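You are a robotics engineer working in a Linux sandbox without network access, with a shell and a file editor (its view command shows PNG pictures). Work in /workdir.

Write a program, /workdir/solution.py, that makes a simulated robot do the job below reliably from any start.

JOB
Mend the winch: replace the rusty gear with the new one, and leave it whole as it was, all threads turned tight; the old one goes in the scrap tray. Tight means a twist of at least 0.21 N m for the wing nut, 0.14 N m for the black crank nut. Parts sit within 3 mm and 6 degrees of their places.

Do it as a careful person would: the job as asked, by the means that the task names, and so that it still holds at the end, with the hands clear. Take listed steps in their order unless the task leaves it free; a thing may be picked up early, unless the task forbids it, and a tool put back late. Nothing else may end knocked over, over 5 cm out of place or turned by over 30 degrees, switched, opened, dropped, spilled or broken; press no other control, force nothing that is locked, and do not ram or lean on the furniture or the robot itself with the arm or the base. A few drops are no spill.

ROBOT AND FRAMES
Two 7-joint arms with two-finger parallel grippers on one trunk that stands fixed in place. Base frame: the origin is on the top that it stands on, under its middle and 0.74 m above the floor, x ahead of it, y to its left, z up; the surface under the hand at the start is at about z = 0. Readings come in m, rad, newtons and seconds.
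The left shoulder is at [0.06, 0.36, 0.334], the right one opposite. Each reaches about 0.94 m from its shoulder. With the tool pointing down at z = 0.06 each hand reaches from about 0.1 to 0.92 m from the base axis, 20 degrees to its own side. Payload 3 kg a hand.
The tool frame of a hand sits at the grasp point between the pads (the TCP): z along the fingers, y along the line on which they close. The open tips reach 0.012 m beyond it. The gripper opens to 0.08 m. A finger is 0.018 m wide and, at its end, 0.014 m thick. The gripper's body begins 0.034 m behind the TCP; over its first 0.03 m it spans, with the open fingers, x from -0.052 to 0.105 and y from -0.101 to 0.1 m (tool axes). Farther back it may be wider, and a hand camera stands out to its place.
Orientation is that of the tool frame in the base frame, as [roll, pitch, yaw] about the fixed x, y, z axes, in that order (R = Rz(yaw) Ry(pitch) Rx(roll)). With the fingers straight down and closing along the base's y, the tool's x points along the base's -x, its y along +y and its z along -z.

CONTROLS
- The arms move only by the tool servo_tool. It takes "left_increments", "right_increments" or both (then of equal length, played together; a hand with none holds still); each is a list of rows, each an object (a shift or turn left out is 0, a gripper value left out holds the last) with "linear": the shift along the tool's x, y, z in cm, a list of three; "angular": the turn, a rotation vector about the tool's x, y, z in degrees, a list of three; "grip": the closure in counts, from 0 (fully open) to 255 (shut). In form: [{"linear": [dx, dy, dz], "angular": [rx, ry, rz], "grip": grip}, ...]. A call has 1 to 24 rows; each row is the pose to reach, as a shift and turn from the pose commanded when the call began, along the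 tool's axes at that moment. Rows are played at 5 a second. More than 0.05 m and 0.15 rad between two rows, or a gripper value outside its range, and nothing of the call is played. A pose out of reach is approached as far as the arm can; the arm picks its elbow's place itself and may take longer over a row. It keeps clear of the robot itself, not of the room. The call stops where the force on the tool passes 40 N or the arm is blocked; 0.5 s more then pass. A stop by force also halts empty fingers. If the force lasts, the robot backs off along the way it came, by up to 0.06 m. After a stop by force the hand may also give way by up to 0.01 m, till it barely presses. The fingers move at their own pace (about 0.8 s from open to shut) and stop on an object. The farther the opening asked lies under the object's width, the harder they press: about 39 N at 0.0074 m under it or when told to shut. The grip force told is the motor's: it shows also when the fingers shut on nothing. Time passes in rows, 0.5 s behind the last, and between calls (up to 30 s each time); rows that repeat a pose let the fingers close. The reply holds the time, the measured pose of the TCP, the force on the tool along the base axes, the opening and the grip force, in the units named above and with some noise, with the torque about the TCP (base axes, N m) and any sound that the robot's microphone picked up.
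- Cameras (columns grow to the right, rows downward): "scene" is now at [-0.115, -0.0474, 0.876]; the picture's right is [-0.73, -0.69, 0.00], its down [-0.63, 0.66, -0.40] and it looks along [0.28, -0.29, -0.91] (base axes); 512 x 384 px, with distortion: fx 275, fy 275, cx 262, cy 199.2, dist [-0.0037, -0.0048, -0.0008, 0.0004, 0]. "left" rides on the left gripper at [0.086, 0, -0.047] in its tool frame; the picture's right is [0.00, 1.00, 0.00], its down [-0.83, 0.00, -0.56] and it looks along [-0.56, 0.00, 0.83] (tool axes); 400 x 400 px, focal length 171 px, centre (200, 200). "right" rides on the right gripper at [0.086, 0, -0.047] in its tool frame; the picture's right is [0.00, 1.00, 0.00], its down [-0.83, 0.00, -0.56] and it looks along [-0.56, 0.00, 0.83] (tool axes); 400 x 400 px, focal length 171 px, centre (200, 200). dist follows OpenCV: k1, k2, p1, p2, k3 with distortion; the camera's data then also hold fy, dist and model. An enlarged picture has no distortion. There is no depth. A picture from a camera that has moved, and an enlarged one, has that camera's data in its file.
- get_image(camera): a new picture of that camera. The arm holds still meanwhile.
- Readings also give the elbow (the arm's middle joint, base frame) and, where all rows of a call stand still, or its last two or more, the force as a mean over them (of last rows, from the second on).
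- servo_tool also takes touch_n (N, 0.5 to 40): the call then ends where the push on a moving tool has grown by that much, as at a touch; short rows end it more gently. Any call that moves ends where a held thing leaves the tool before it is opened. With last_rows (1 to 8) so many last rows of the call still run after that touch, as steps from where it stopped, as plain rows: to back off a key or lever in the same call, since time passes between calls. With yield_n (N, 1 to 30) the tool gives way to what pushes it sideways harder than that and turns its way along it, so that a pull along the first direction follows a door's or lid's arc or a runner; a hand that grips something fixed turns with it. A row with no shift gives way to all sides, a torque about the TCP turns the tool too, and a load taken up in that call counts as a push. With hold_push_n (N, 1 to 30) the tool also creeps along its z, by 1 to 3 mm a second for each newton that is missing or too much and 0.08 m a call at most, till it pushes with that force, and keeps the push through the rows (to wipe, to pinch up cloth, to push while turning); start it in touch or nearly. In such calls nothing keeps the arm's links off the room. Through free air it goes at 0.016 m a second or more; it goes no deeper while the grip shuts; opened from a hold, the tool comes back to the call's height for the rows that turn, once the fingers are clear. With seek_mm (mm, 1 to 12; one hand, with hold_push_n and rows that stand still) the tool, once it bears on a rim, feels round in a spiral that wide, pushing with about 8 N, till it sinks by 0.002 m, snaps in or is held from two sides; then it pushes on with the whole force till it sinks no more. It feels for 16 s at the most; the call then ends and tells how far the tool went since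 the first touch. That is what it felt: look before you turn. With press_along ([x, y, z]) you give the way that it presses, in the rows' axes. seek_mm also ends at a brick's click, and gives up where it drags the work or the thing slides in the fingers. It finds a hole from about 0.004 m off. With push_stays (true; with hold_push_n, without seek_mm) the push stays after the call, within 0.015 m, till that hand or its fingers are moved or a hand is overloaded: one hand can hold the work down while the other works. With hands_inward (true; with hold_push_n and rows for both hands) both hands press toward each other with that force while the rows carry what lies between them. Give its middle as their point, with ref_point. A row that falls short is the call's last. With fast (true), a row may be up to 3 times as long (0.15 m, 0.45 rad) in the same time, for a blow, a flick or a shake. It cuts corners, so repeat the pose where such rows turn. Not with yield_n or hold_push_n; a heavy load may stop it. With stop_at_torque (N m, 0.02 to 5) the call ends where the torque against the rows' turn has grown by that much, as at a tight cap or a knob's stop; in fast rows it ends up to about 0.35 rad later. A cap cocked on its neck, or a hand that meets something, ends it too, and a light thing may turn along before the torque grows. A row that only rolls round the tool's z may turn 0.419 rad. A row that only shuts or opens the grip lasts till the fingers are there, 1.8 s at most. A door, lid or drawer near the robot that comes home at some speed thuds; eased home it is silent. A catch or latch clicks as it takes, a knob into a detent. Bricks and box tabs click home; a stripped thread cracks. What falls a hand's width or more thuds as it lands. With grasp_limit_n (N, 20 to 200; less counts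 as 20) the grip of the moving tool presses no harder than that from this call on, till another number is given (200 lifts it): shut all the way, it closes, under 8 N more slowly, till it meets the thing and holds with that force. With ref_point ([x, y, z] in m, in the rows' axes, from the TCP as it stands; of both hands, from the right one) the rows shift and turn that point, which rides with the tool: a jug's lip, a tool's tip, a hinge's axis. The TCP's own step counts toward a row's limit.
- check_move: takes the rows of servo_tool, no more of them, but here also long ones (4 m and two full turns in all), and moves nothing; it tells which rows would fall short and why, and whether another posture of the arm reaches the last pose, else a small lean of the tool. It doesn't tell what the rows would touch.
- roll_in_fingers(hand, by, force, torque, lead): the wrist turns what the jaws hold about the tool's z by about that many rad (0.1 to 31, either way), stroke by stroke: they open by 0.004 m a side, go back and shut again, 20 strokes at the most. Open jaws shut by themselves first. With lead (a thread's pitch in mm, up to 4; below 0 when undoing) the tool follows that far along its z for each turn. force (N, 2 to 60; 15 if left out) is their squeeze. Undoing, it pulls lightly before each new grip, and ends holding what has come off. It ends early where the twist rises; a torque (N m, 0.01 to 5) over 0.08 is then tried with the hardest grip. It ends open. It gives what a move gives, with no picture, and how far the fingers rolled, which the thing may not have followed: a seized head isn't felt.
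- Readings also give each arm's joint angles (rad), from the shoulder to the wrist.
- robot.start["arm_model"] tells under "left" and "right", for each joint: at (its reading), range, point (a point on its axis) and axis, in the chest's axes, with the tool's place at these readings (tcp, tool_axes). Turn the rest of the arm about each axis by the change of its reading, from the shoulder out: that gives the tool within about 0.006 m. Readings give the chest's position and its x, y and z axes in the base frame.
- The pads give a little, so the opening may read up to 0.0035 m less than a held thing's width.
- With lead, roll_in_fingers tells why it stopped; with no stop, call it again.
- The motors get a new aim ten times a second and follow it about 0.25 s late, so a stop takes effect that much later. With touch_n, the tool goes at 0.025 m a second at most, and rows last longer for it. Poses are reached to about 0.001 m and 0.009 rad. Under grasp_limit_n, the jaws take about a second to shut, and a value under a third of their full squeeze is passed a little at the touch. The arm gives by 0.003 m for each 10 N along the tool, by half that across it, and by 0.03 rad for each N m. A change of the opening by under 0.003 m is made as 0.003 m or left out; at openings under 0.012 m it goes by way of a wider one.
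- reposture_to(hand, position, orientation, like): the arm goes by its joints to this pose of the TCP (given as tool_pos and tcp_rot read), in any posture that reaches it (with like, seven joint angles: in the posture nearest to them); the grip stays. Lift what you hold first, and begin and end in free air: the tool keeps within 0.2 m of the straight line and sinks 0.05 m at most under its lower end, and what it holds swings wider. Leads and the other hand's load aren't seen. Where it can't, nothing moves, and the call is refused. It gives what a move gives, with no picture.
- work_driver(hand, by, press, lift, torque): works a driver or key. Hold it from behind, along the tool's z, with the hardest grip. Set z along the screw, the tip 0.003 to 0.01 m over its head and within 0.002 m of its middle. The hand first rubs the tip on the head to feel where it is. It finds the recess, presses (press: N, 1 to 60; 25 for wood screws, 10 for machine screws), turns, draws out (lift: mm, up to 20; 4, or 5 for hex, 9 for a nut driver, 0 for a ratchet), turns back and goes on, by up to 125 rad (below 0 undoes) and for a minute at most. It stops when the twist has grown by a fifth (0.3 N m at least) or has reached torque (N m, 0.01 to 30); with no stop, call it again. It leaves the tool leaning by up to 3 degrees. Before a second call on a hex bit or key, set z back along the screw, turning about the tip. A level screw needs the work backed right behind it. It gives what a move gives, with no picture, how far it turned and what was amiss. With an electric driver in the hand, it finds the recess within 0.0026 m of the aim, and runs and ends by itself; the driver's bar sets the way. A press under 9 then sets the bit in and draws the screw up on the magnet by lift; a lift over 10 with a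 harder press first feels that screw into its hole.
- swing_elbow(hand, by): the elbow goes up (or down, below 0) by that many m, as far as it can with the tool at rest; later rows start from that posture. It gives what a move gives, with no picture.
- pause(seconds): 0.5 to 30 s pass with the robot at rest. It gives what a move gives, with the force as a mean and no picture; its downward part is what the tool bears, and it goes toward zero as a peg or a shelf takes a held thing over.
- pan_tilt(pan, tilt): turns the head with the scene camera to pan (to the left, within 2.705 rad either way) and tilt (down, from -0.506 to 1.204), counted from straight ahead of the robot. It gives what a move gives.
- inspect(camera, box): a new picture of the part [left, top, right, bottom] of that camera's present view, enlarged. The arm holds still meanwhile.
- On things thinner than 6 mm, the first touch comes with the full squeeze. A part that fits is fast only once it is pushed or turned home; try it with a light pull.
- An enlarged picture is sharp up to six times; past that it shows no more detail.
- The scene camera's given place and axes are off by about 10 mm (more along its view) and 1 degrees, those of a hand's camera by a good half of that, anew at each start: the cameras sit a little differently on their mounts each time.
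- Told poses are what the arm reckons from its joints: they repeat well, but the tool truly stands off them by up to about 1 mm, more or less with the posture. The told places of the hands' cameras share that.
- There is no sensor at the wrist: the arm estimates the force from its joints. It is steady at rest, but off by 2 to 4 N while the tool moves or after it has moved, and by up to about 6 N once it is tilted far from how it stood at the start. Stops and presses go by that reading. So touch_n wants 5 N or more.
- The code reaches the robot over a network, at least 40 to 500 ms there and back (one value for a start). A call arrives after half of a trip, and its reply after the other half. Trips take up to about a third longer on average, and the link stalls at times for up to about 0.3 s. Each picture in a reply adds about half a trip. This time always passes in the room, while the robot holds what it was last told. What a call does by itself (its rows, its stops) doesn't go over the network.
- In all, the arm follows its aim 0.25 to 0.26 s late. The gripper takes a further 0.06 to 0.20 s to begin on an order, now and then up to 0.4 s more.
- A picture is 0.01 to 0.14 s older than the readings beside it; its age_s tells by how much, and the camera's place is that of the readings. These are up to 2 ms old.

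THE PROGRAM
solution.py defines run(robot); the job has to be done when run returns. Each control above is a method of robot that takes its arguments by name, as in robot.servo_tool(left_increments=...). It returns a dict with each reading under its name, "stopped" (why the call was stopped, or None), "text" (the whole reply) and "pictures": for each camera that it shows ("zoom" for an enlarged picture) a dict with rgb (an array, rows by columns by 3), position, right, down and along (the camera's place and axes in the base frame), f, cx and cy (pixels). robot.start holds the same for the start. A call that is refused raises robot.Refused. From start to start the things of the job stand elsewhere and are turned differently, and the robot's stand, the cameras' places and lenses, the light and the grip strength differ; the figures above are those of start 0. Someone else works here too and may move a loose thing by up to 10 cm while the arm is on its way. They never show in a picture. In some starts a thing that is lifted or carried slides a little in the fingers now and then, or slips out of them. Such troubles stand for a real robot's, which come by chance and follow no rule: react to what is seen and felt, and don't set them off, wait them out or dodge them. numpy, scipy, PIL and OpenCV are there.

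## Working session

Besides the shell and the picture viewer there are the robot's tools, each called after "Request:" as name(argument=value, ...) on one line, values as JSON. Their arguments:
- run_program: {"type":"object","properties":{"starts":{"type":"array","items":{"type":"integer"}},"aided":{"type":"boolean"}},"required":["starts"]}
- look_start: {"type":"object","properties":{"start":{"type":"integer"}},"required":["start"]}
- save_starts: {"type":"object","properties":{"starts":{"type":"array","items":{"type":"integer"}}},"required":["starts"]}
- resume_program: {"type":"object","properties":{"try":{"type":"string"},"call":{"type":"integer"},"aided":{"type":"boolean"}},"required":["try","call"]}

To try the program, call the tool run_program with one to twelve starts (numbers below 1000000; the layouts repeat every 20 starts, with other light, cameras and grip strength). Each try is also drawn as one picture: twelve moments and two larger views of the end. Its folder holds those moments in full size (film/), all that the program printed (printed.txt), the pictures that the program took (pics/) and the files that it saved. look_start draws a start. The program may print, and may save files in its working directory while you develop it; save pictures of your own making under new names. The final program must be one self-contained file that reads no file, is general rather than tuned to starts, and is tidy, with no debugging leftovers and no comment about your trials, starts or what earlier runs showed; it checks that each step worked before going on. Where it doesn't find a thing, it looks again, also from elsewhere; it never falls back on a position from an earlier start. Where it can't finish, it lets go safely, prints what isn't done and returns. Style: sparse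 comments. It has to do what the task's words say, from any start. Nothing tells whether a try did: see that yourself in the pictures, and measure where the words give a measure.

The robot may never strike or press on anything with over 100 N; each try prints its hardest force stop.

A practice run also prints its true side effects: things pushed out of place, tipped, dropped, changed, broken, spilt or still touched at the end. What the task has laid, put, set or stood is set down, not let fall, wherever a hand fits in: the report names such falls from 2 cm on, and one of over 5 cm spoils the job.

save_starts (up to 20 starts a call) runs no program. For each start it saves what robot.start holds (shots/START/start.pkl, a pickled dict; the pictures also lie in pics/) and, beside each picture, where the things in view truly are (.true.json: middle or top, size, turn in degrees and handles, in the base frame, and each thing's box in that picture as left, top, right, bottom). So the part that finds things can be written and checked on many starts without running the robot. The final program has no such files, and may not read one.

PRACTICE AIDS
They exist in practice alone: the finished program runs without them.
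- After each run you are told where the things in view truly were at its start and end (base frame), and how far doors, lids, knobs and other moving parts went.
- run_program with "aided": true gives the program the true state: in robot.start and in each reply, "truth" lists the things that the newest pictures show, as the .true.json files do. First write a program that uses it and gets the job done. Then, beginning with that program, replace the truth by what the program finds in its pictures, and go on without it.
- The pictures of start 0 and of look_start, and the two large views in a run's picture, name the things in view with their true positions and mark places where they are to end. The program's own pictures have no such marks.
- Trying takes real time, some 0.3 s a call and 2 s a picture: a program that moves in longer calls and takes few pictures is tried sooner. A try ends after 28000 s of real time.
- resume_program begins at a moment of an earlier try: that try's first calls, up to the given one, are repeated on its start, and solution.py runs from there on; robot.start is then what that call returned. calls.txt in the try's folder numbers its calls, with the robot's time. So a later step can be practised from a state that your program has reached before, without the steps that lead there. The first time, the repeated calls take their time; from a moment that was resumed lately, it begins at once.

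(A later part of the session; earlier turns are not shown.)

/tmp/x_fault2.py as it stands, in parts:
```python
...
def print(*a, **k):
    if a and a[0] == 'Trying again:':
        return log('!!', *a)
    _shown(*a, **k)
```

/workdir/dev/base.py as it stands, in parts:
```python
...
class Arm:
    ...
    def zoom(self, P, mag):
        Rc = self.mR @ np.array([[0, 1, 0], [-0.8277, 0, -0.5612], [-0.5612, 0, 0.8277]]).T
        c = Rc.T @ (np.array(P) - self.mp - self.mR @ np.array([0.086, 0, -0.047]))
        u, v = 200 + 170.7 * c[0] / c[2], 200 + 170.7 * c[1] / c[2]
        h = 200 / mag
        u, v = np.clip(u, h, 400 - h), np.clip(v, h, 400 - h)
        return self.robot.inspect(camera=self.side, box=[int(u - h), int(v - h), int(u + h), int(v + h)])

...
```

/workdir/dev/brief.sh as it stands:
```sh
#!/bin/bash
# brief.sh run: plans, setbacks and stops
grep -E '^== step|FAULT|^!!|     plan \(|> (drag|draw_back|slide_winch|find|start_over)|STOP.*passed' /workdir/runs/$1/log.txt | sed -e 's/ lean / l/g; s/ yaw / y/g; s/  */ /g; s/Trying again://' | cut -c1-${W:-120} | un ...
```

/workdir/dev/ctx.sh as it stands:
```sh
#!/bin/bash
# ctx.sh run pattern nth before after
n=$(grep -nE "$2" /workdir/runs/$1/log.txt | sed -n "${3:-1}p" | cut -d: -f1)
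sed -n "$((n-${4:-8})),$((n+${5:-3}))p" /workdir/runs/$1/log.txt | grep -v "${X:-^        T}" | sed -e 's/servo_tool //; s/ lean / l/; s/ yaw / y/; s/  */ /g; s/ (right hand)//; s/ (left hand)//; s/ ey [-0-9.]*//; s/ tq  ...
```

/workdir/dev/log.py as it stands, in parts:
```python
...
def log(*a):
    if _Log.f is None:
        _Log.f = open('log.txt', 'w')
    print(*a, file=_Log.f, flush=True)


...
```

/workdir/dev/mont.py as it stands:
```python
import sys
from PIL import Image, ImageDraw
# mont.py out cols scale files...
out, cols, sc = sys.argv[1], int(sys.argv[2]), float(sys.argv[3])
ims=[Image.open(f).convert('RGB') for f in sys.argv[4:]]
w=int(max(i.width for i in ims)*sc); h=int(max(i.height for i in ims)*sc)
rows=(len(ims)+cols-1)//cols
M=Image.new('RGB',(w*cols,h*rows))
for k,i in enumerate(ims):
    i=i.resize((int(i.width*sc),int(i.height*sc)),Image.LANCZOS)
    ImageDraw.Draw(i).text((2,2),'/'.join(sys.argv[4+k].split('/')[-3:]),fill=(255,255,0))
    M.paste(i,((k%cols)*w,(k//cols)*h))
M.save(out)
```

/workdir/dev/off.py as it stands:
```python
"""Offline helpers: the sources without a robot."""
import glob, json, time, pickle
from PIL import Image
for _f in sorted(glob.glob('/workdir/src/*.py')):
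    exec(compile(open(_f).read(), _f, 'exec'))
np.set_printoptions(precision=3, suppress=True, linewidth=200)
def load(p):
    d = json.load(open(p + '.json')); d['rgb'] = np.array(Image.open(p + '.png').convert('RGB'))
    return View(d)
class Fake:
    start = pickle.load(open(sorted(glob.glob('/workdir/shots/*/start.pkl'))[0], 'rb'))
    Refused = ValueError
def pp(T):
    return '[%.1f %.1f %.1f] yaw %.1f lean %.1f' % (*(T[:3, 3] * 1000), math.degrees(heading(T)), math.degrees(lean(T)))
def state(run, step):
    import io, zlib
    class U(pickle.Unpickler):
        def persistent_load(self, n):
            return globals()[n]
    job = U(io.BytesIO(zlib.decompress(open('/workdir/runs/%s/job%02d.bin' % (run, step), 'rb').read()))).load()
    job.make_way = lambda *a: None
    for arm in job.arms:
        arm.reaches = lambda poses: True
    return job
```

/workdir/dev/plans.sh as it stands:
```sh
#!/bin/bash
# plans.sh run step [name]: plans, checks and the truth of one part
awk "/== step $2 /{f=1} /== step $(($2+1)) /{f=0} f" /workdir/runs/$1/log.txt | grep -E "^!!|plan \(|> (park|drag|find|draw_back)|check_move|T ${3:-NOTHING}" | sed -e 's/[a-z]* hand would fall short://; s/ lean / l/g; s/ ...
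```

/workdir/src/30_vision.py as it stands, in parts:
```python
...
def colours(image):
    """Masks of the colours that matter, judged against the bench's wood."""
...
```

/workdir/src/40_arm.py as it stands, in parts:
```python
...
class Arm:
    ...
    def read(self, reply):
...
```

```bash
cd /workdir && cat src/35_colour.py; grep -n "^ *4[12][0-9]" runs/101_start433/calls.txt | head -30; P=runs/101_start433/pics; python3 dev/mont.py /tmp/m.png 3 0.8 $P/465_zoom.png $P/467_zoom.png $P/470_zoom.png $P/472_zoom.png $P/474_zoom.png $P/476_zoom.png
```

```text
def blobs(view, colour, z, least, most):
    """The pixels in the middle of the patches of a colour, largest first, whose area (m2) at height z is in that range."""
    mask = cv2.morphologyEx(view.colours[colour].astype(np.uint8), cv2.MORPH_CLOSE, np.ones((5, 5), np.uint8))
    _, _, stats, middles = cv2.connectedComponentsWithStats(mask)
    found = []
    for pixels, uv in sorted(zip(stats[1:, cv2.CC_STAT_AREA], middles[1:] + 0.5), key=lambda patch: -patch[0]):
        point = view.on_level(uv, z)
        if pixels > 5 and least < pixels / view.scale(point) ** 2 < most and -0.05 < point[0] < 0.7 and abs(point[1]) < 0.8:
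            found.append(uv)
    return found


class Bench:
    """A map of the bench from above. What isn't seen as bare wood is taken to rise steeply."""
    CELL, ORIGIN = 0.005, np.array([-0.15, -1.0])

    def __init__(self):
        x, y = np.meshgrid(np.arange(-0.15, 0.8, self.CELL), np.arange(-1.0, 1.0, self.CELL), indexing='ij')
        self.cells = np.stack([x, y, 0 * x], -1)
        self.bare = np.zeros(x.shape, bool)

    def learn(self, *views):
        for view in views:
            uv = view.project(self.cells)
            wood = sample(view.colours['wood'].astype(np.float32), uv.clip(-10, 2000)) > 0.5
            near = self.distance(view.camera()[:3, 3]) < 0.55
            seen = (wood & near & view.inside(uv)).astype(np.uint8)
            self.bare |= cv2.morphologyEx(seen, cv2.MORPH_OPEN, np.ones((3, 3), np.uint8)) > 0

    def is_bare(self, point):
        return self.bare[self.distance(point) < 0.05].mean() > 0.8

    def distance(self, point):
        return np.linalg.norm(self.cells[..., :2] - point[:2], axis=2)

    def index(self, points):
        cells = np.round((points[..., :2] - self.ORIGIN) / self.CELL).astype(np.int32)
        return cells.clip(0, np.array(self.bare.shape, np.int32) - 1)

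    def footprint(self, points, margin=0.0):
        mask = cv2.fillConvexPoly(np.zeros(self.bare.shape, np.uint8), cv2.convexHull(self.index(points)[:, ::-1].copy()), 1)
        return self.widened(mask, margin) > 0

    def widened(self, field, margin):
        return cv2.dilate(field, cv2.getStructuringElement(cv2.MORPH_ELLIPSE, (2 * round(margin / self.CELL) + 1,) * 2))

    def strange(self):
        return cv2.morphologyEx((~self.bare).astype(np.uint8), cv2.MORPH_OPEN, np.ones((4, 4), np.uint8))

    def back(self):
        return np.flatnonzero(self.bare.sum(1) > 60).max(initial=0)

    def elbow_room(self):
        """How far each place is from the unknown things before the robot, and from what may lie along the back edge."""
        clutter = self.strange() * (self.cells[..., 0] > 0.2)
        clutter[max(self.back() - 20, 0):] = 1
        return cv2.distanceTransform(1 - clutter, cv2.DIST_L2, 5) * self.CELL

    def heights(self, things, margin):
        strange = self.strange()
        depth = cv2.dilate(cv2.distanceTransform(strange, cv2.DIST_L2, 5).clip(0, 100), np.ones((1, 25), np.uint8))
        behind = np.cumsum(strange * (self.cells[..., 0] > 0.2), 0)  # a thing may lean back over bare wood
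        field = (self.CELL * np.maximum(2 * depth * strange, 2.8 * behind) - 0.0005).clip(None, 0.27).astype(np.float32)
        rear = np.maximum.accumulate(strange * (self.cells[..., 0] > self.cells[self.back(), 0, 0] - 0.15))
        overhung = cv2.dilate(rear, np.ones((1, 41), np.uint8))  # a thin spout may reach out sideways
        field = np.maximum(field, np.where(overhung, 0.2, -1), dtype=np.float32)
        field[self.back() + 1:] = 0.27  # a wall may rise behind the bench
        for shape, T in things:
            for _, hull in shape.solids:
                points = apply(T, hull)
                field[self.footprint(points) & (field < points[:, 2].max())] = points[:, 2].max()
        return self.widened(field, margin)

    def overlap(self, field, poses, points):
        """How deep the points reach into the field at each of the poses."""
        world = points @ poses[:, :3, :3].transpose(0, 2, 1) + poses[:, None, :3, 3]
        cells = self.index(world)
        return (field[cells[..., 0], cells[..., 1]] - world[..., 2]).max(1)
410:410 888.2 s pause
411:411 888.4 s inspect
412:412 889.7 s pause
413:413 889.9 s inspect
414:414 891.7 s pause
415:415 891.9 s inspect
416:416 895.9 s servo_tool
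417:417 897.1 s pause
418:418 897.3 s inspect
419:419 899.4 s pause
420:420 899.6 s inspect
421:421 901.0 s pause
422:422 901.1 s inspect
423:423 913.4 s pause
424:424 913.6 s inspect
425:425 929.1 s servo_tool
426:426 930.4 s servo_tool
427:427 931.6 s pause
428:428 931.8 s inspect
429:429 933.9 s pause
```

View /tmp/m.png

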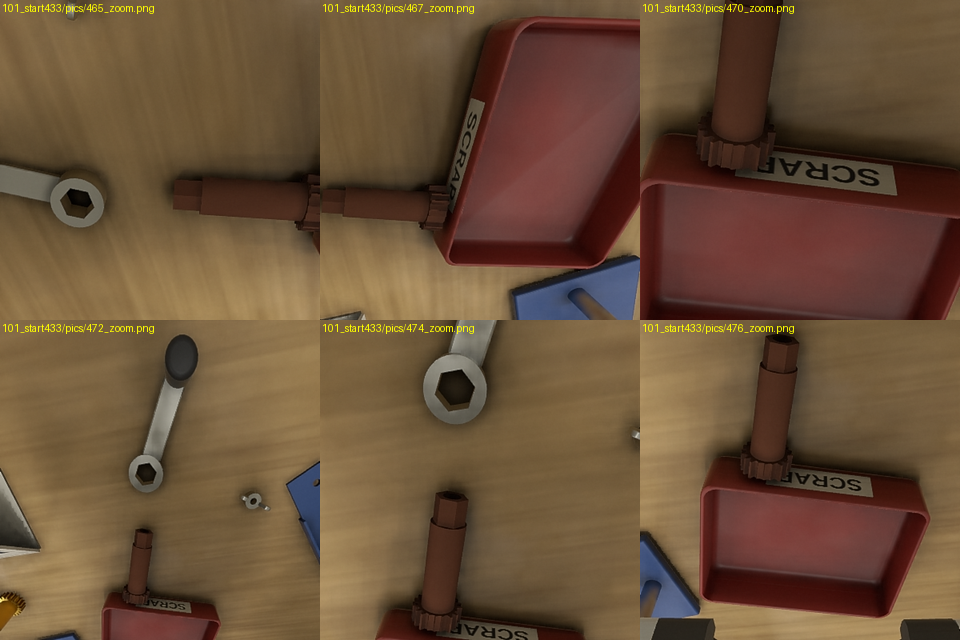

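```bash
cd /workdir && cat src/30_vision.py
```

```text
def sample(image, uv):
    """Bilinear values of image at an (n, k, 2) array of pixel places."""
    uv = (uv - 0.5).astype(np.float32)
    return cv2.remap(image, uv[..., 0], uv[..., 1], cv2.INTER_LINEAR, borderMode=cv2.BORDER_REPLICATE)


def colours(image):
    """Masks of the colours that matter, judged against the bench's wood."""
    logs = np.log(image + 8)
    red, blue, light = logs[..., 0] - logs[..., 1], logs[..., 2] - logs[..., 1], logs.mean(2)
    woody = (abs(red - 0.2) < 0.12) & (abs(blue + 0.37) < 0.16)
    usual = [np.median(c[woody]) for c in (red, blue, light)] if woody.mean() > 0.03 else (0.2, -0.37, 4.6)
    red, blue, light = red - usual[0], blue - usual[1], light - usual[2]
    pale = (abs(red + 0.17) < 0.12) & (blue > 0.17) & (blue < 0.56)
    return {'wood': (abs(red) < 0.08) & (abs(blue - 0.01) < 0.15),
            'blue': (red < -0.26) & (blue > 0.56),
            'gold': blue < -0.33,
            'red': (red > 0.38) & (blue > -0.15),
            'rust': (red > 0.12) & (blue > -0.05) & (light < -0.2),
            'black': (red < 0.05) & (blue > 0.1) & (blue < 0.6) & (light < -0.45),
            'steel': pale & (light > -0.45)}


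class Mount:
    """Where a hand's camera sits on its tool: as told, and the measured correction."""

    def __init__(self, told):
        self.told, self.error = told, np.zeros(6)

    def true(self):
        return self.told @ pose(self.error[:3], turn(self.error[3:]))


def camera_pose(picture):
    axes = np.c_[picture['right'], picture['down'], picture['along']]
    return pose(picture['position'], Rotation.from_matrix(axes).as_matrix())


class View:
    """A picture with its camera; for a hand's camera also the tool's pose and its fingers."""

    def __init__(self, picture, mount=None, width=None, place=None):
        self.rgb = np.ascontiguousarray(picture['rgb'][:, :, :3])
        self.image = cv2.GaussianBlur(self.rgb.astype(np.float32), (0, 0), 0.8)
        self.size, self.colours = np.array(self.rgb.shape[1::-1]), colours(self.image)
        self.f, self.centre = picture['f'], np.array([picture['cx'], picture['cy']])
        self.mount, self.told, self.fingers, self.maps = mount, camera_pose(picture), None, {}
        if mount:
            self.tool = self.told @ inverse(mount.told)
            if place is not None:
                self.tool[:3, 3] = place
            if width is not None:
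                self.fingers = finger_shape(width)

    def camera(self):
        return self.tool @ self.mount.true() if self.mount else self.told

    def project(self, points):
        c = apply(inverse(self.camera()), points)
        return self.f * c[..., :2] / np.maximum(c[..., 2:], 1e-3) + self.centre

    def on_level(self, uv, z):
        T = self.camera()
        rays = np.concatenate([(uv - self.centre) / self.f, np.ones(uv.shape[:-1] + (1,))], -1) @ T[:3, :3].T
        return T[:3, 3] + rays * ((z - T[2, 3]) / np.minimum(rays[..., 2:], -1e-3))

    def inside(self, uv, margin=3):
        return ((uv > margin) & (uv < self.size - margin)).all(-1)

    def visible(self, shape, T, others=()):
        """Visible edge points of a shape (its own axes), with their pixels and normals."""
        eye = self.camera()[:3, 3]
        points, tangents = shape.seen_from(apply(inverse(T), eye))
        world = apply(T, points)
        uv = self.project(world)
        along = self.project(apply(T, points + 1e-4 * tangents)) - uv
        keep = self.inside(uv)
        if self.fingers and shape is not self.fingers:
            others = list(others) + [(self.fingers, self.tool)]
        for other, at in others:
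            keep &= ~other.hides(apply(inverse(at), world), apply(inverse(at), eye))
        return points[keep], uv[keep], unit(along[keep])[:, ::-1] * [1, -1]

    def edges(self, uv, normals, reach):
        """The clearest edge near each pixel along its normal: offset and contrast."""
        steps = np.arange(-math.ceil(reach) - 1.5, math.ceil(reach) + 1.6, 0.5)
        line = uv[:, None] + steps[:, None] * normals[:, None]
        along = (normals[:, ::-1] * [1, -1])[:, None]
        values = sum(sample(self.image, line + k * along) for k in (-1.5, 0, 1.5)) / 3
        slope = np.linalg.norm(values[:, 4:] - values[:, :-4], axis=2)
        steps, rows = steps[2:-2], np.arange(len(uv))
        contrast = slope / (values[:, 2:-2].mean(2) + 30)
        peak = (slope[:, 1:-1] >= slope[:, :-2]) & (slope[:, 1:-1] > slope[:, 2:])
        merit = peak * np.sqrt(contrast[:, 1:-1].clip(0, 0.5)) * np.exp(-0.7 * (steps[1:-1] / reach) ** 2)
        best = merit.argmax(1) + 1
        a, b, c = (slope[rows, best + k] for k in (-1, 0, 1))
        offset = steps[best] + (0.25 * (a - c) / np.minimum(a - 2 * b + c, -1e-6)).clip(-0.5, 0.5)
        return offset, contrast[rows, best] * peak[rows, best - 1]

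    def ridges(self, radius):
        """Edge strength for eight directions of the normal, spread by radius pixels."""
        radius = max(1, round(radius))
        if radius not in self.maps:
            gx, gy = (cv2.Sobel(self.image, cv2.CV_32F, k, 1 - k) / 4 for k in (1, 0))
            light = self.image.mean(2) + 30
            slopes = [np.linalg.norm(math.cos(k * PI / 8) * gx + math.sin(k * PI / 8) * gy, axis=2) / light for k in range(8)]
            disc = cv2.getStructuringElement(cv2.MORPH_ELLIPSE, (2 * radius - 1,) * 2)
            strengths = [np.sqrt(((slopes[k] - 1.5 * slopes[k - 4] - 0.03) / 0.2).clip(0, 1)) for k in range(8)]
            maps = np.stack([cv2.GaussianBlur(cv2.dilate(s, disc), (0, 0), 0.3 + radius / 2) for s in strengths])
            maps[:, [0, -1]] = maps[:, :, [0, -1]] = 0
            self.maps[radius] = maps
        return self.maps[radius]

    def scale(self, point):
        """Pixels a metre at that point."""
        return self.f / max(0.03, apply(inverse(self.camera()), point)[2])

    def cover(self, shape, T):
        """Mask of the pixels that the shape fills."""
        mask = np.zeros(self.rgb.shape[:2], np.uint8)
        for _, hull in shape.solids:
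            corners = self.project(apply(T, hull)).clip(-5000, 5000)
            cv2.fillConvexPoly(mask, cv2.convexHull(corners.astype(np.int32)), 1)
        return mask > 0


def grid(span, step, axes=(X, Y)):
    ticks = np.arange(-round(span / step), round(span / step) + 1) * step
    return np.stack(np.meshgrid(*[ticks] * len(axes)), -1).reshape(-1, len(axes)) @ np.array(axes)


def search(views, shape, poses, shifts, step, others=()):
    """Each pose at its best shift, as (score, pose), the best first."""
    ranked = []
    for T in poses:
        total, count = np.zeros(len(shifts)), 1e-9
        for view in views:
            points, _, normals = view.visible(shape, T, others)
            if len(points) < 10:
                continue
            few = np.linspace(0, len(points) - 1, min(len(points), 200)).astype(int)
            bins = np.round(np.arctan2(normals[few, 1], normals[few, 0]) * 8 / PI).astype(int) % 8
            back = inverse(view.camera())
            c = (apply(back @ T, points[few]) + (shifts @ back[:3, :3].T)[:, None]).astype(np.float32)
            u, v = ((view.f * c[..., k] / c[..., 2] + view.centre[k]).clip(0, view.size[k] - 1).astype(int) for k in (0, 1))
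            total += view.ridges(0.7 * step * view.scale(T[:3, 3]))[bins, v, u].sum(1)
            count += len(few)
        best = total.argmax()
        ranked.append((total[best] / count, moved(T, shifts[best])))
    return sorted(ranked, key=lambda entry: -entry[0])


def edge_rows(view, shape, T, reach, others):
    """Pixel misfits of the edges, their weights, and their slopes by the pose and by the mount."""
    points, uv, normals = view.visible(shape, T, others)
    if not len(points):
        return np.zeros(0), np.zeros(0), np.zeros((0, 6)), np.zeros((0, 6))
    slack = max(1.0, view.scale(T[:3, 3]) * shape.roughness)
    offset, contrast = view.edges(uv, normals, reach * slack)
    camera, arms = view.camera(), points @ T[:3, :3].T
    c = apply(inverse(camera), arms + T[:3, 3])
    pull = view.f / c[:, 2:] * np.c_[normals, -(normals * c[:, :2]).sum(1) / c[:, 2]] / slack
    outer = pull @ camera[:3, :3].T
    trust = ((contrast - 0.03) / 0.1).clip(0, 1)
    return offset / slack, trust, np.c_[outer, np.cross(arms, outer)], -np.c_[pull, np.cross(c, pull)]


def support(views, shape, T, others=()):
    """The share of the shape's edges that the pictures show in place, each direction counting alike."""
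    rows = [edge_rows(view, shape, T, 1.5, others) for view in views]
    miss, trust, slopes, _ = (np.concatenate(column) for column in zip(*rows))
    ways = unit(slopes[:, :2])
    weights = 1 / (((ways @ ways.T) ** 8).sum(1) + 10)
    return weights @ (trust * np.exp(-(miss / 1.2) ** 2)) / max(weights.sum(), 1.5)


def fit(views, shape, T, spread, others=(), prior=None, axes=np.eye(3), mount=None, reaches=(5, 3, 2, 1.5, 1.5)):
    """Refines a pose on the edges; spread is its play about prior (shifts and turns along axes).
    With mount, that is corrected too, with the fingers as a second witness."""
    prior = T if prior is None else prior
    frame = np.kron(np.eye(2), axes)
    stiffness = np.zeros((12, 12))
    stiffness[:6, :6] = frame @ np.diag(np.array(spread, float) ** -2) @ frame.T
    stiffness[6:, 6:] = np.diag(np.repeat([0.01, 0.015], 3) ** -2 if mount else np.full(6, 1e18))
    for reach in reaches:
        rows = [edge_rows(view, shape, T, reach, others) for view in views] if shape else []
        for view in views if mount else ():
            miss, trust, by_pose, by_mount = edge_rows(view, view.fingers, view.tool, reach, ())
            rows.append((miss, trust, 0 * by_pose, by_mount))
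        miss, trust, by_pose, by_mount = (np.concatenate(column) for column in zip(*rows))
        slopes = np.c_[by_pose, by_mount]
        if not mount:
            trust = trust / math.sqrt(1 + trust.sum() / 4)  # neighbouring edges err alike
        off = np.r_[T[:3, 3] - prior[:3, 3], turn_vector(T[:3, :3] @ prior[:3, :3].T), mount.error if mount else np.zeros(6)]
        step = np.zeros(12)
        for _ in range(6):
            weighted = slopes.T * (trust / (1 + ((miss - slopes @ step) / (0.35 * reach)) ** 2) ** 2 / 2)
            step = np.linalg.solve(weighted @ slopes + stiffness, weighted @ miss - stiffness @ off)
        T = pose(T[:3, 3] + step[:3], turn(step[3:6]) @ T[:3, :3])
        if mount:
            mount.error = mount.error + step[6:]
    return T


def turned(T, angles, axis=Z):
    return [pose(T[:3, 3], turn(a * axis) @ T[:3, :3]) for a in angles]


def match(views, shape, poses, shifts, step, spread, others=(), axes=np.eye(3), tries=3):
    """The best supported pose near any of the poses, and its support."""
    fits = [fit(views, shape, T, spread, others, axes=axes) for _, T in search(views, shape, poses, shifts, step, others)[:tries]]
    return max(((T, support(views, shape, T, others)) for T in fits), key=lambda entry: entry[1])


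def sight_fingers(views):
    """Corrects a mount by the fingers alone, starting from the picture that shows them best."""
    mount, found = views[0].mount, []
    for view in views:
        mount.error = np.zeros(6)
        axes = view.camera()[:3, :3]
        for span, step in ((0.009, 0.0015), (0.002, 0.0005)):
            shifts = grid(span, step, axes.T * [[1.5], [1.5], [3]])
            T = search([view], view.fingers, [view.tool], shifts, 1.5 * step)[0][1]
            mount.error[:3] -= axes.T @ (T[:3, 3] - view.tool[:3, 3])
        fit([view], None, np.eye(4), np.ones(6), mount=mount)
        found.append((sum(support([each], each.fingers, each.tool) for each in views), mount.error))
    mount.error = max(found, key=lambda entry: entry[0])[1]
    fit(views, None, np.eye(4), np.ones(6), mount=mount, reaches=(2, 1.5))


def reconcile(views, shape, poses):
    """Corrects a mount until its pictures agree on one pose, given the pose that each shows."""
    mount, corners, T = views[0].mount, shape.corners()[::12], poses[0]
    tips = [apply(view.tool, fingertips(0.04)) for view in views]

    def pixels(poses):
        return np.concatenate([np.r_[view.project(apply(T, corners)), view.project(p) / 2]
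                               for view, T, p in zip(views, poses, tips)])

    def misfit(x):
        mount.error = x[:6]
        return (pixels([T @ pose(x[6:9], turn(x[9:]))] * len(views)) - seen).ravel()

    seen = pixels(poses)
    x = least_squares(misfit, np.r_[mount.error, np.zeros(6)], x_scale=1e-3).x
    mount.error = x[:6]
    return fit(views, shape, T @ pose(x[6:9], turn(x[9:])), np.full(6, 0.01), mount=mount, reaches=(3, 2, 1.5, 1.5))
```

```bash
cd /workdir && cat > /tmp/c1.py <<'E'
exec(open('/workdir/dev/off.py').read())
P='/workdir/runs/101_start433/pics/'
ims=[]
for n in (462,467,472,476,484,489):
    v=load(P+'%d_zoom'%n); rgb=np.array(Image.open(P+'%d_zoom.png'%n).convert('RGB'))
    o=rgb.copy(); o[v.colours['rust']>0]=[0,255,0]; o[(v.colours['red']>0)&~(v.colours['rust']>0)]=[255,0,255]
    ims.append(np.vstack([cv2.resize(rgb,(260,260)),cv2.resize(o,(260,260))]))
Image.fromarray(np.hstack(ims)).save('/tmp/m.png')
E
python3 /tmp/c1.py
```

```text
(no output)
```

View /tmp/m.png

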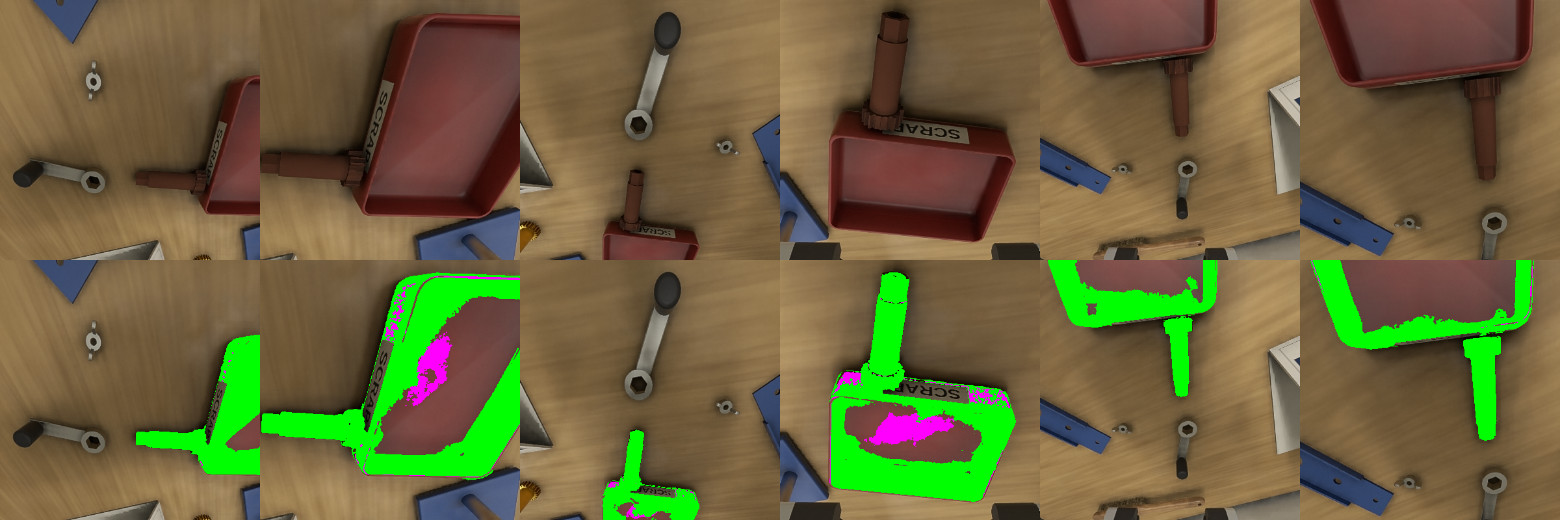

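```bash
cd /workdir && cat > /tmp/c2.py <<'E'
exec(open('/workdir/dev/off.py').read())
import os
def chan(image):
    logs = np.log(image + 8)
    red, blue, light = logs[..., 0] - logs[..., 1], logs[..., 2] - logs[..., 1], logs.mean(2)
    woody = (abs(red - 0.2) < 0.12) & (abs(blue + 0.37) < 0.16)
    usual = [np.median(c[woody]) for c in (red, blue, light)] if woody.mean() > 0.03 else (0.2, -0.37, 4.6)
    return red - usual[0], blue - usual[1], light - usual[2]
ims=[]
for run in sorted(glob.glob('/workdir/runs/101_*')):
    best=None
    for f in sorted(glob.glob(run+'/pics/*zoom.png')):
        v=load(f[:-4]); r,b,l=chan(v.image)
        a=(v.colours['red']&(r>0.5)).mean()
        if a>0.08: best=(f,v,r,b,l)
    if not best: continue
    f,v,r,b,l=best
    o=v.rgb.copy(); m=v.colours['rust']; o[m]=[255,0,255]; o[m&(b<0.27)&(r+b<0.7)]=[0,255,0]
    H=np.histogram2d(b[m|v.colours['red']],r[m|v.colours['red']],bins=100,range=[[-0.1,0.9],[0,1]])[0]
    H=(255*np.log1p(H)/np.log1p(H).max()).astype(np.uint8); H=np.dstack([H]*3); H[::10,:,2]=160; H[:,::10,2]=160
    ims.append(np.vstack([cv2.resize(v.rgb,(200,200)),cv2.resize(o,(200,200)),cv2.resize(H,(200,200),interpolation=0)]))
    print(f)
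n=len(ims)//2
Image.fromarray(np.vstack([np.hstack(ims[:n]),np.hstack(ims[n:2*n])])).save('/tmp/m.png')
E
python3 /tmp/c2.py
```

```text
/workdir/runs/101_start429/pics/497_zoom.png
/workdir/runs/101_start430/pics/375_zoom.png
/workdir/runs/101_start431/pics/387_zoom.png
/workdir/runs/101_start432/pics/608_zoom.png
/workdir/runs/101_start433/pics/494_zoom.png
/workdir/runs/101_start434/pics/768_zoom.png
/workdir/runs/101_start435/pics/417_zoom.png
/workdir/runs/101_start436/pics/435_zoom.png
/workdir/runs/101_start437/pics/437_zoom.png
/workdir/runs/101_start439/pics/456_zoom.png
/workdir/runs/101_start440/pics/478_zoom.png
/workdir/runs/101_start441/pics/402_zoom.png
```

View /tmp/m.png

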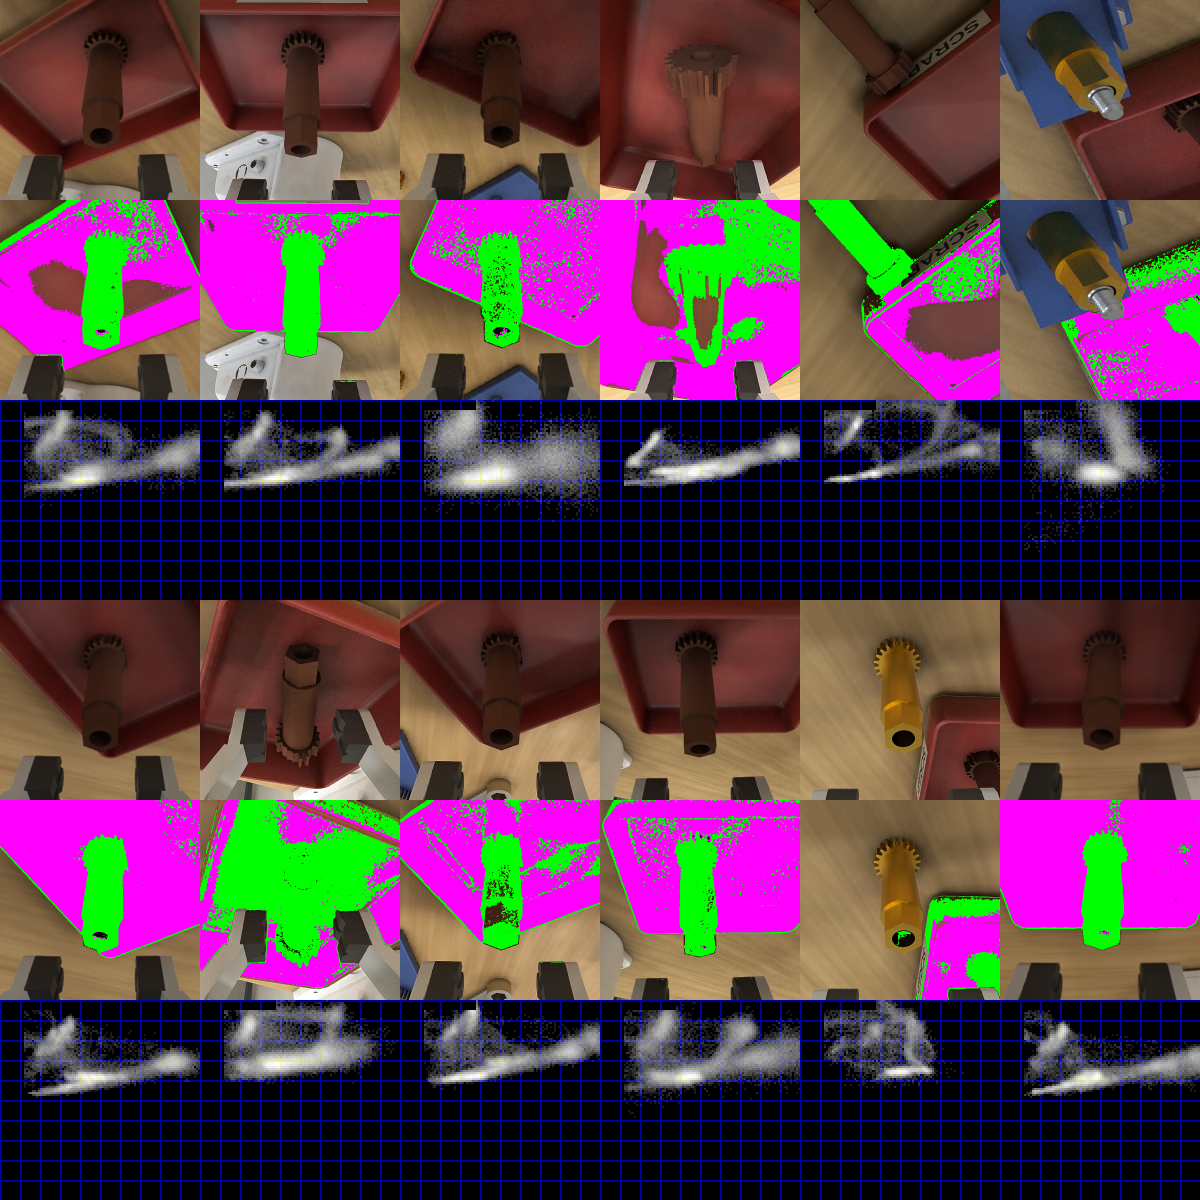

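```bash
cd /workdir && sed -i "s/o\[m&(b<0.27)&(r+b<0.7)\]=\[0,255,0\]/o[(abs(r-0.3)<0.18)\&(abs(b+0.4*r-0.14)<0.14)\&(l<0)]=[0,255,0]/; s/,cv2.resize(H,(200,200),interpolation=0)//" /tmp/c2.py && python3 /tmp/c2.py >/dev/null
```

```text
(no output)
```

View /tmp/m.png

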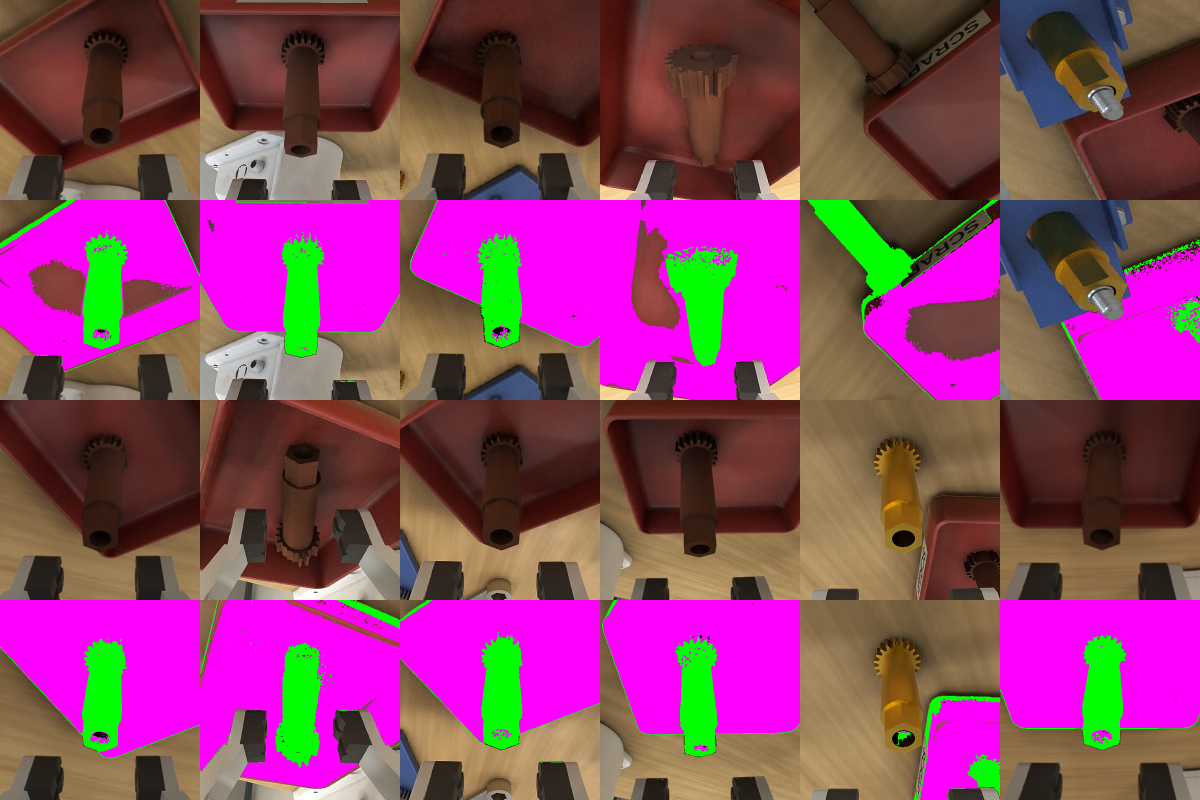

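```bash
cd /workdir && cat /tmp/ed.py; python3 - <<'E'
p='/workdir/src/30_vision.py'; s=open(p).read()
s=s.replace("'rust': (red > 0.12) & (blue > -0.05) & (light < -0.2),","'rust': (abs(red - 0.3) < 0.18) & (abs(blue + 0.4 * red - 0.14) < 0.14) & (light < 0),")
open(p,'w').write(s)
E
cat > /tmp/c3.py <<'E'
exec(open('/workdir/dev/off.py').read())
ims=[]
fs=[]
for run in sorted(glob.glob('/workdir/runs/101_*')):
    best=(0,None)
    for f in sorted(glob.glob(run+'/pics/*zoom.png')):
        v=load(f[:-4])
        a=min(v.colours['rust'].mean(),v.colours['blue'].mean())
        if a>best[0]: best=(a,f)
    fs.append(best[1])
fs+=['/workdir/runs/101_start433/pics/%d_zoom.png'%n for n in (462,467,472,476,484,489)]
for f in fs:
    v=load(f[:-4]); o=v.rgb.copy(); o[v.colours['rust']]=[0,255,0]
    ims.append(np.vstack([cv2.resize(v.rgb,(170,170)),cv2.resize(o,(170,170))]))
Image.fromarray(np.vstack([np.hstack(ims[k:k+6]) for k in (0,6,12)])).save('/tmp/m.png')
E
python3 /tmp/c3.py
```

```text
def sub(p, old, new, count=1):
    s=open(p).read()
    assert s.count(old)>=1, (p, old)
    open(p,'w').write(s.replace(old,new,count))
def between(p, a, b, new):
    s=open(p).read(); i=s.index(a); j=s.index(b,i)
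    open(p,'w').write(s[:i]+new+s[j:])
```

View /tmp/m.png

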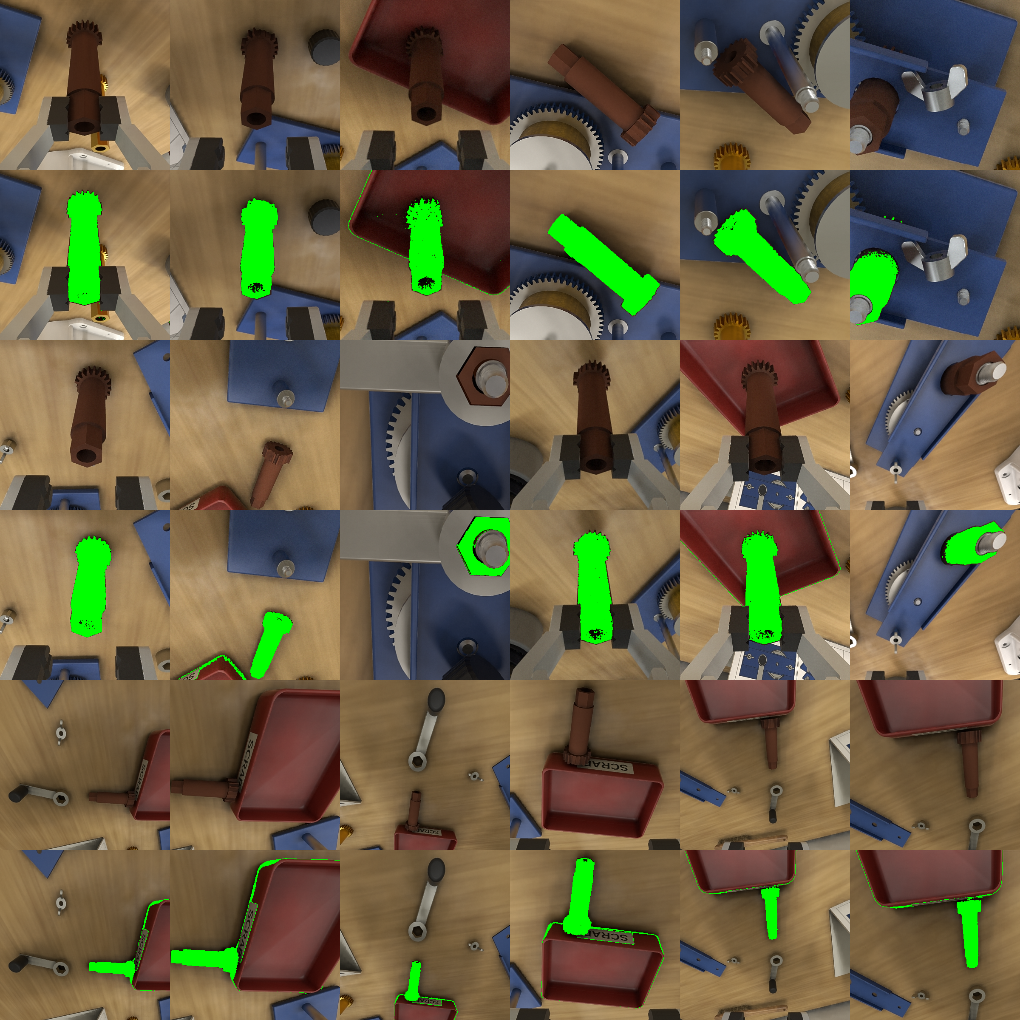

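```bash
cd /workdir && W=150 dev/brief.sh 101_start434 | sed -n '5,24p'; W=170 dev/plans.sh 101_start434 13 'wing' | grep -v check_move | head -50; ls runs/101_start434/pics | grep png | tr '\n' ' ' | sed 's/_zoom.png//g' | tail -c 330
```

```text
== step 3 outer after call 90
== step 4 take_off black nut after call 103
plan ('right', '[0.0 0.0 15.5] y0.0 l0.0', '[170.0 120.0 0.0] y120.0 l0.0')
== step 5 take_off crank after call 147
plan ('right', '[0.0 0.0 18.5] y180.0 l0.0', '[470.0 -180.0 0.0] y-120.0 l0.0')
== step 6 take_off wing nut after call 167
FAULT wing nut at [326.5 94.9 74.5] y-165.4 l0.0
!!  the wing nut slipped out of the fingers
> find wing nut
== step 7 take_off wing nut after call 244
plan ('right', '[0.0 0.0 24.0] y0.0 l0.0', '[350.0 320.0 0.0] y90.0 l0.0')
== step 8 take_off cover plate after call 312
plan ('right', '[-30.0 0.0 15.5] y180.0 l0.0', '[410.0 -320.0 0.0] y-120.0 l0.0')
== step 9 scrap after call 338
plan ('right', '[0.0 0.0 85.0] y-150.0 l0.0', '[271.1 -166.3 4.0] y-117.8 l0.0')
== step 10 put_on new gear after call 362
plan ('right', '[0.0 0.0 85.0] y90.0 l0.0', '[322.0 141.6 12.0] y37.3 l0.0')
== step 11 put_on cover plate after call 389
plan ('right', '[-30.0 0.0 15.5] y180.0 l0.0', '[319.4 170.5 54.0] y-84.5 l0.0')
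== step 12 screw_on wing nut after call 420
 > park wing nut right
 > drag wing nut
 > draw_back wing nut
 T wing nut [0.311, 0.245, 0.067] y-17.0 t0 z0.058
 plan ('left', '[83.0 0.0 59.0] y0.0 l34.4', '[281.2 220.0 0.0] y-118.9 l0.0')
 T wing nut [0.311, 0.245, 0.067] y-17.0 t0 z0.058 & [0.342, 0.116, 0.065] y-56.0 t90 z0.053
 T wing nut [0.317, 0.282, 0.067] y-52.0 t0 z0.058 & [0.27, 0.158, 0.065] y-91.0 t90 z0.053
 T wing nut [0.317, 0.282, 0.067] y-52.0 t0 z0.058 & [0.274, 0.143, 0.018] y144.0 t90 z0.006
 > park wing nut right
 plan ('left', '[-2.7 8.0 12.0] y109.0 l61.6', '[290.1 37.7 1.8] y134.3 l14.3')
!! Trying again: the wing nut is not where it was
 > find wing nut
 T wing nut [0.317, 0.282, 0.067] y-52.0 t0 z0.058
 T wing nut [0.317, 0.282, 0.067] y-52.0 t0 z0.058 & [0.274, 0.143, 0.018] y144.0 t90 z0.006
 T wing nut [0.317, 0.282, 0.067] y-52.0 t0 z0.058
 T wing nut [0.317, 0.282, 0.067] y-52.0 t0 z0.058 & [0.274, 0.143, 0.018] y144.0 t90 z0.006
 T wing nut [0.317, 0.282, 0.067] y-52.0 t0 z0.058
 > park wing nut right
 > drag wing nut
 > draw_back wing nut
 plan ('right', '[-40.0 0.0 68.0] y180.0 l20.1', '[306.5 28.5 0.0] y-118.5 l0.0')
 T wing nut [0.317, 0.282, 0.067] y-52.0 t0 z0.058 & [0.274, 0.143, 0.018] y144.0 t90 z0.006
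 T wing nut [0.341, 0.099, 0.067] y-53.0 t0 z0.058 & [0.295, -0.039, 0.018] y143.0 t90 z0.006
 > park wing nut right
 plan ('right', '[1.3 6.6 12.1] y107.9 l97.3', '[332.1 292.3 7.5] y10.5 l89.9')
 T wing nut [0.341, 0.099, 0.067] y-53.0 t0 z0.058
!! Trying again: the wing nut is not where it was
 > find wing nut
 T wing nut [0.341, 0.099, 0.067] y-53.0 t0 z0.058 & [0.295, -0.039, 0.018] y143.0 t90 z0.006
 T wing nut [0.341, 0.099, 0.067] y-53.0 t0 z0.058
 T wing nut [0.341, 0.099, 0.067] y-53.0 t0 z0.058 & [0.295, -0.039, 0.018] y143.0 t90 z0.006
 T wing nut [0.341, 0.099, 0.067] y-53.0 t0 z0.058
 T wing nut [0.341, 0.099, 0.067] y-53.0 t0 z0.058 & [0.295, -0.039, 0.018] y143.0 t90 z0.006
 T wing nut [0.341, 0.099, 0.067] y-53.0 t0 z0.058
 T wing nut [0.341, 0.099, 0.067] y-53.0 t0 z0.058 & [0.295, -0.039, 0.018] y143.0 t90 z0.006
 T wing nut [0.341, 0.099, 0.067] y-53.0 t0 z0.058
 T wing nut [0.341, 0.099, 0.067] y-53.0 t0 z0.058 & [0.295, -0.039, 0.018] y143.0 t90 z0.006
 T wing nut [0.341, 0.099, 0.067] y-53.0 t0 z0.058
 T wing nut [0.341, 0.099, 0.067] y-53.0 t0 z0.058 & [0.295, -0.039, 0.018] y143.0 t90 z0.006
 T wing nut [0.341, 0.099, 0.067] y-53.0 t0 z0.058
 T wing nut [0.341, 0.099, 0.067] y-53.0 t0 z0.058 & [0.295, -0.039, 0.018] y143.0 t90 z0.006
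 T wing nut [0.341, 0.099, 0.067] y-53.0 t0 z0.058
 T wing nut [0.341, 0.099, 0.067] y-53.0 t0 z0.058 & [0.295, -0.039, 0.018] y143.0 t90 z0.006
!! Stopped: the wing nut is lost. Not done: fit the wing nut, fit the crank, fit the black nut, put the winch back, clear the hands.
!! steps 13
8 396 401 408 414 422 425 436 443 447 456 459 468 473 477 484 487 583 588 599 603 606 608 610 612 614 616 619 622 635 639 648 653 659 661 663 665 667 669 671 673 675 679 681 683 685 687 689 691 693 696 700 702 704 706 708 710 712 716 718 720 722 724 726 728 730 733 736 738 740 742 744 746 748 751 753 755 758 760 762 764 766 768 
```

```bash
cd /workdir && W=150 X=NOTHING dev/ctx.sh 101_start434 'wing nut slipped' 1 2 110 | grep -vE "^ *match|inspect" | head -60
```

```text
 #224 right=1 t432 [326.2 94.3 107.9] y-165.4 l0.1 f[ 1. 0. -2.] w 0.0 q3 0.59 q2 0.39
 SLID? wing nut [ 21.6 -16.7 28.4] tilt 90 vs 0.1
!! Trying again: the wing nut slipped out of the fingers
 > recover
 #225 right=1 t433 [326.2 94.3 107.9] y-165.4 l0.1 f[ 1. 0. -2.] w 5.9 q3 0.59 q2 0.39
 #226 swing_elbow hand=right by=0.2 t434 [326.3 94.3 107.8] y-165.4 l0.1 f[ 0. 1. -1.] w 5.9 q3 0.39 q2 0.35
 T wing nut [0.312, 0.246, 0.067] y-84.0 t0 z0.058 & [0.343, 0.116, 0.065] y-57.0 t90 z0.053
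 #227 right=2 t435 [326.8 94.2 154.5] y-165.4 l0.1 f[ 1. -1. -1.] w 5.9 q3 0.45 q2 0.24
 #228 right=1 t436 [326.7 94.5 155.4] y-165.4 l0.1 f[ 1. -1. -1.] w 5.9 q3 0.45 q2 0.24
 > find wing nut
 #229 right=13 t439 [324.9 95.3 200.6] y104.6 l0.2 f[ 1. 1. -1.] w 5.9 q3 0.30 q2 0.13
 > on_seat right wing nut
 > trace_fitted wing nut
 > guesses right wing nut 0.1200
 #240 right=14 t463 [325.1 95.2 200.4] y-157.6 l0.2 f[ 1. 0. -1.] w 5.9 q3 0.44 q2 0.14
 > on_seat right wing nut
 > trace_fitted wing nut
 > second_look right wing nut 
 second 0.77 [335.0 110.6 65.3] y104.3 l90.3
 > park wing nut right
 > choose wing nut 
 plan None
 > choose wing nut 
 plan None
 > choose wing nut 
 plan None
== step 7 take_off wing nut after call 244
 > grasp right wing nut 
 #245 right=20 t474 [311.9 246.2 134.6] y95.4 l0.3 f[0. 1. 0.] w 17.2 q3 0.06 q2 0.57
 > trace_fitted wing nut
 #248 right=1 t477 [312.1 246.3 135.6] y95.4 l0.3 f[0. 1. 0.] w 17.2 q3 0.06 q2 0.57
 #249 right=16 touch=8 t481 [312.3 246.6 81.1] y95.4 l0.3 f[0. 0. 1.] w 17.2 q3 0.06 q2 0.67
 #250 right=1 t482 [312.4 246.6 81.1] y95.4 l0.3 f[ 0. -0. 1.] w 2.6 q3 0.06 q2 0.67
 #251 right=7 stop_=0.7 t484 [311.7 245.8 81.5] y-157.3 l0.1 f[0. 0. 1.] w 2.3 q3 0.41 q2 0.72
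 #252 right=16 t488 [311.5 245.4 82.4] y22.6 l0.1 f[0. 0. 0.] w 13.5 q3 -0.17 q2 0.67
 #253 right=13 stop_=0.7 t492 [311.6 245.7 82.6] y-128.7 l0.2 f[0. 0. 0.] w 13.5 q3 0.51 q2 0.75
 #254 right=16 t496 [311.5 245.5 82.7] y22.5 l0.3 f[ 1. 1. -0.] w 13.5 q3 -0.16 q2 0.67
 #255 right=13 stop_=0.7 t499 [311.7 245.6 83.3] y-128.5 l0.2 f[ 0. 1. -0.] w 13.5 q3 0.52 q2 0.74
 #256 right=16 t503 [311.6 245.4 83.4] y22.5 l0.2 f[0. 0. 0.] w 13.5 q3 -0.15 q2 0.67
 #257 right=13 stop_=0.7 t506 [311.4 245.5 83.6] y-128.7 l0.1 f[0. 1. 0.] w 13.5 q3 0.55 q2 0.76
 #258 right=16 t510 [311.5 245.1 83.3] y22.6 l0.3 f[0. 1. 1.] w 13.5 q3 -0.11 q2 0.66
 #259 right=13 stop_=0.7 t514 [311.4 245.7 84.1] y-128.6 l0.3 f[ 0. 0. -1.] w 13.9 q3 0.56 q2 0.76
 #260 right=16 t517 [311.6 245.7 83.9] y22.5 l0.2 f[-0. 0. 1.] w 13.5 q3 -0.11 q2 0.66
 #261 right=13 stop_=0.7 t521 [311.1 245.6 84.9] y-128.7 l0.1 f[-0. 1. -1.] w 13.9 q3 0.58 q2 0.77
 #262 right=16 t524 [312.2 245.7 84.5] y22.5 l0.1 f[ 0. 0. -1.] w 13.5 q3 -0.08 q2 0.66
 #263 right=13 stop_=0.7 t528 [311.1 245.5 85.3] y-128.6 l0.2 f[-0. 0. 0.] w 13.9 q3 0.58 q2 0.77
 #264 right=16 t532 [311.2 245.3 85.1] y22.4 l0.2 f[0. 1. 1.] w 13.5 q3 -0.07 q2 0.66
 #265 right=13 stop_=0.7 t535 [311.4 245.6 85.8] y-128.6 l0.2 f[1. 1. 1.] w 13.9 q3 0.59 q2 0.77
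 #266 right=16 t539 [311.5 245.2 85.5] y22.5 l0.4 f[0. 0. 1.] w 13.5 q3 -0.04 q2 0.66
```

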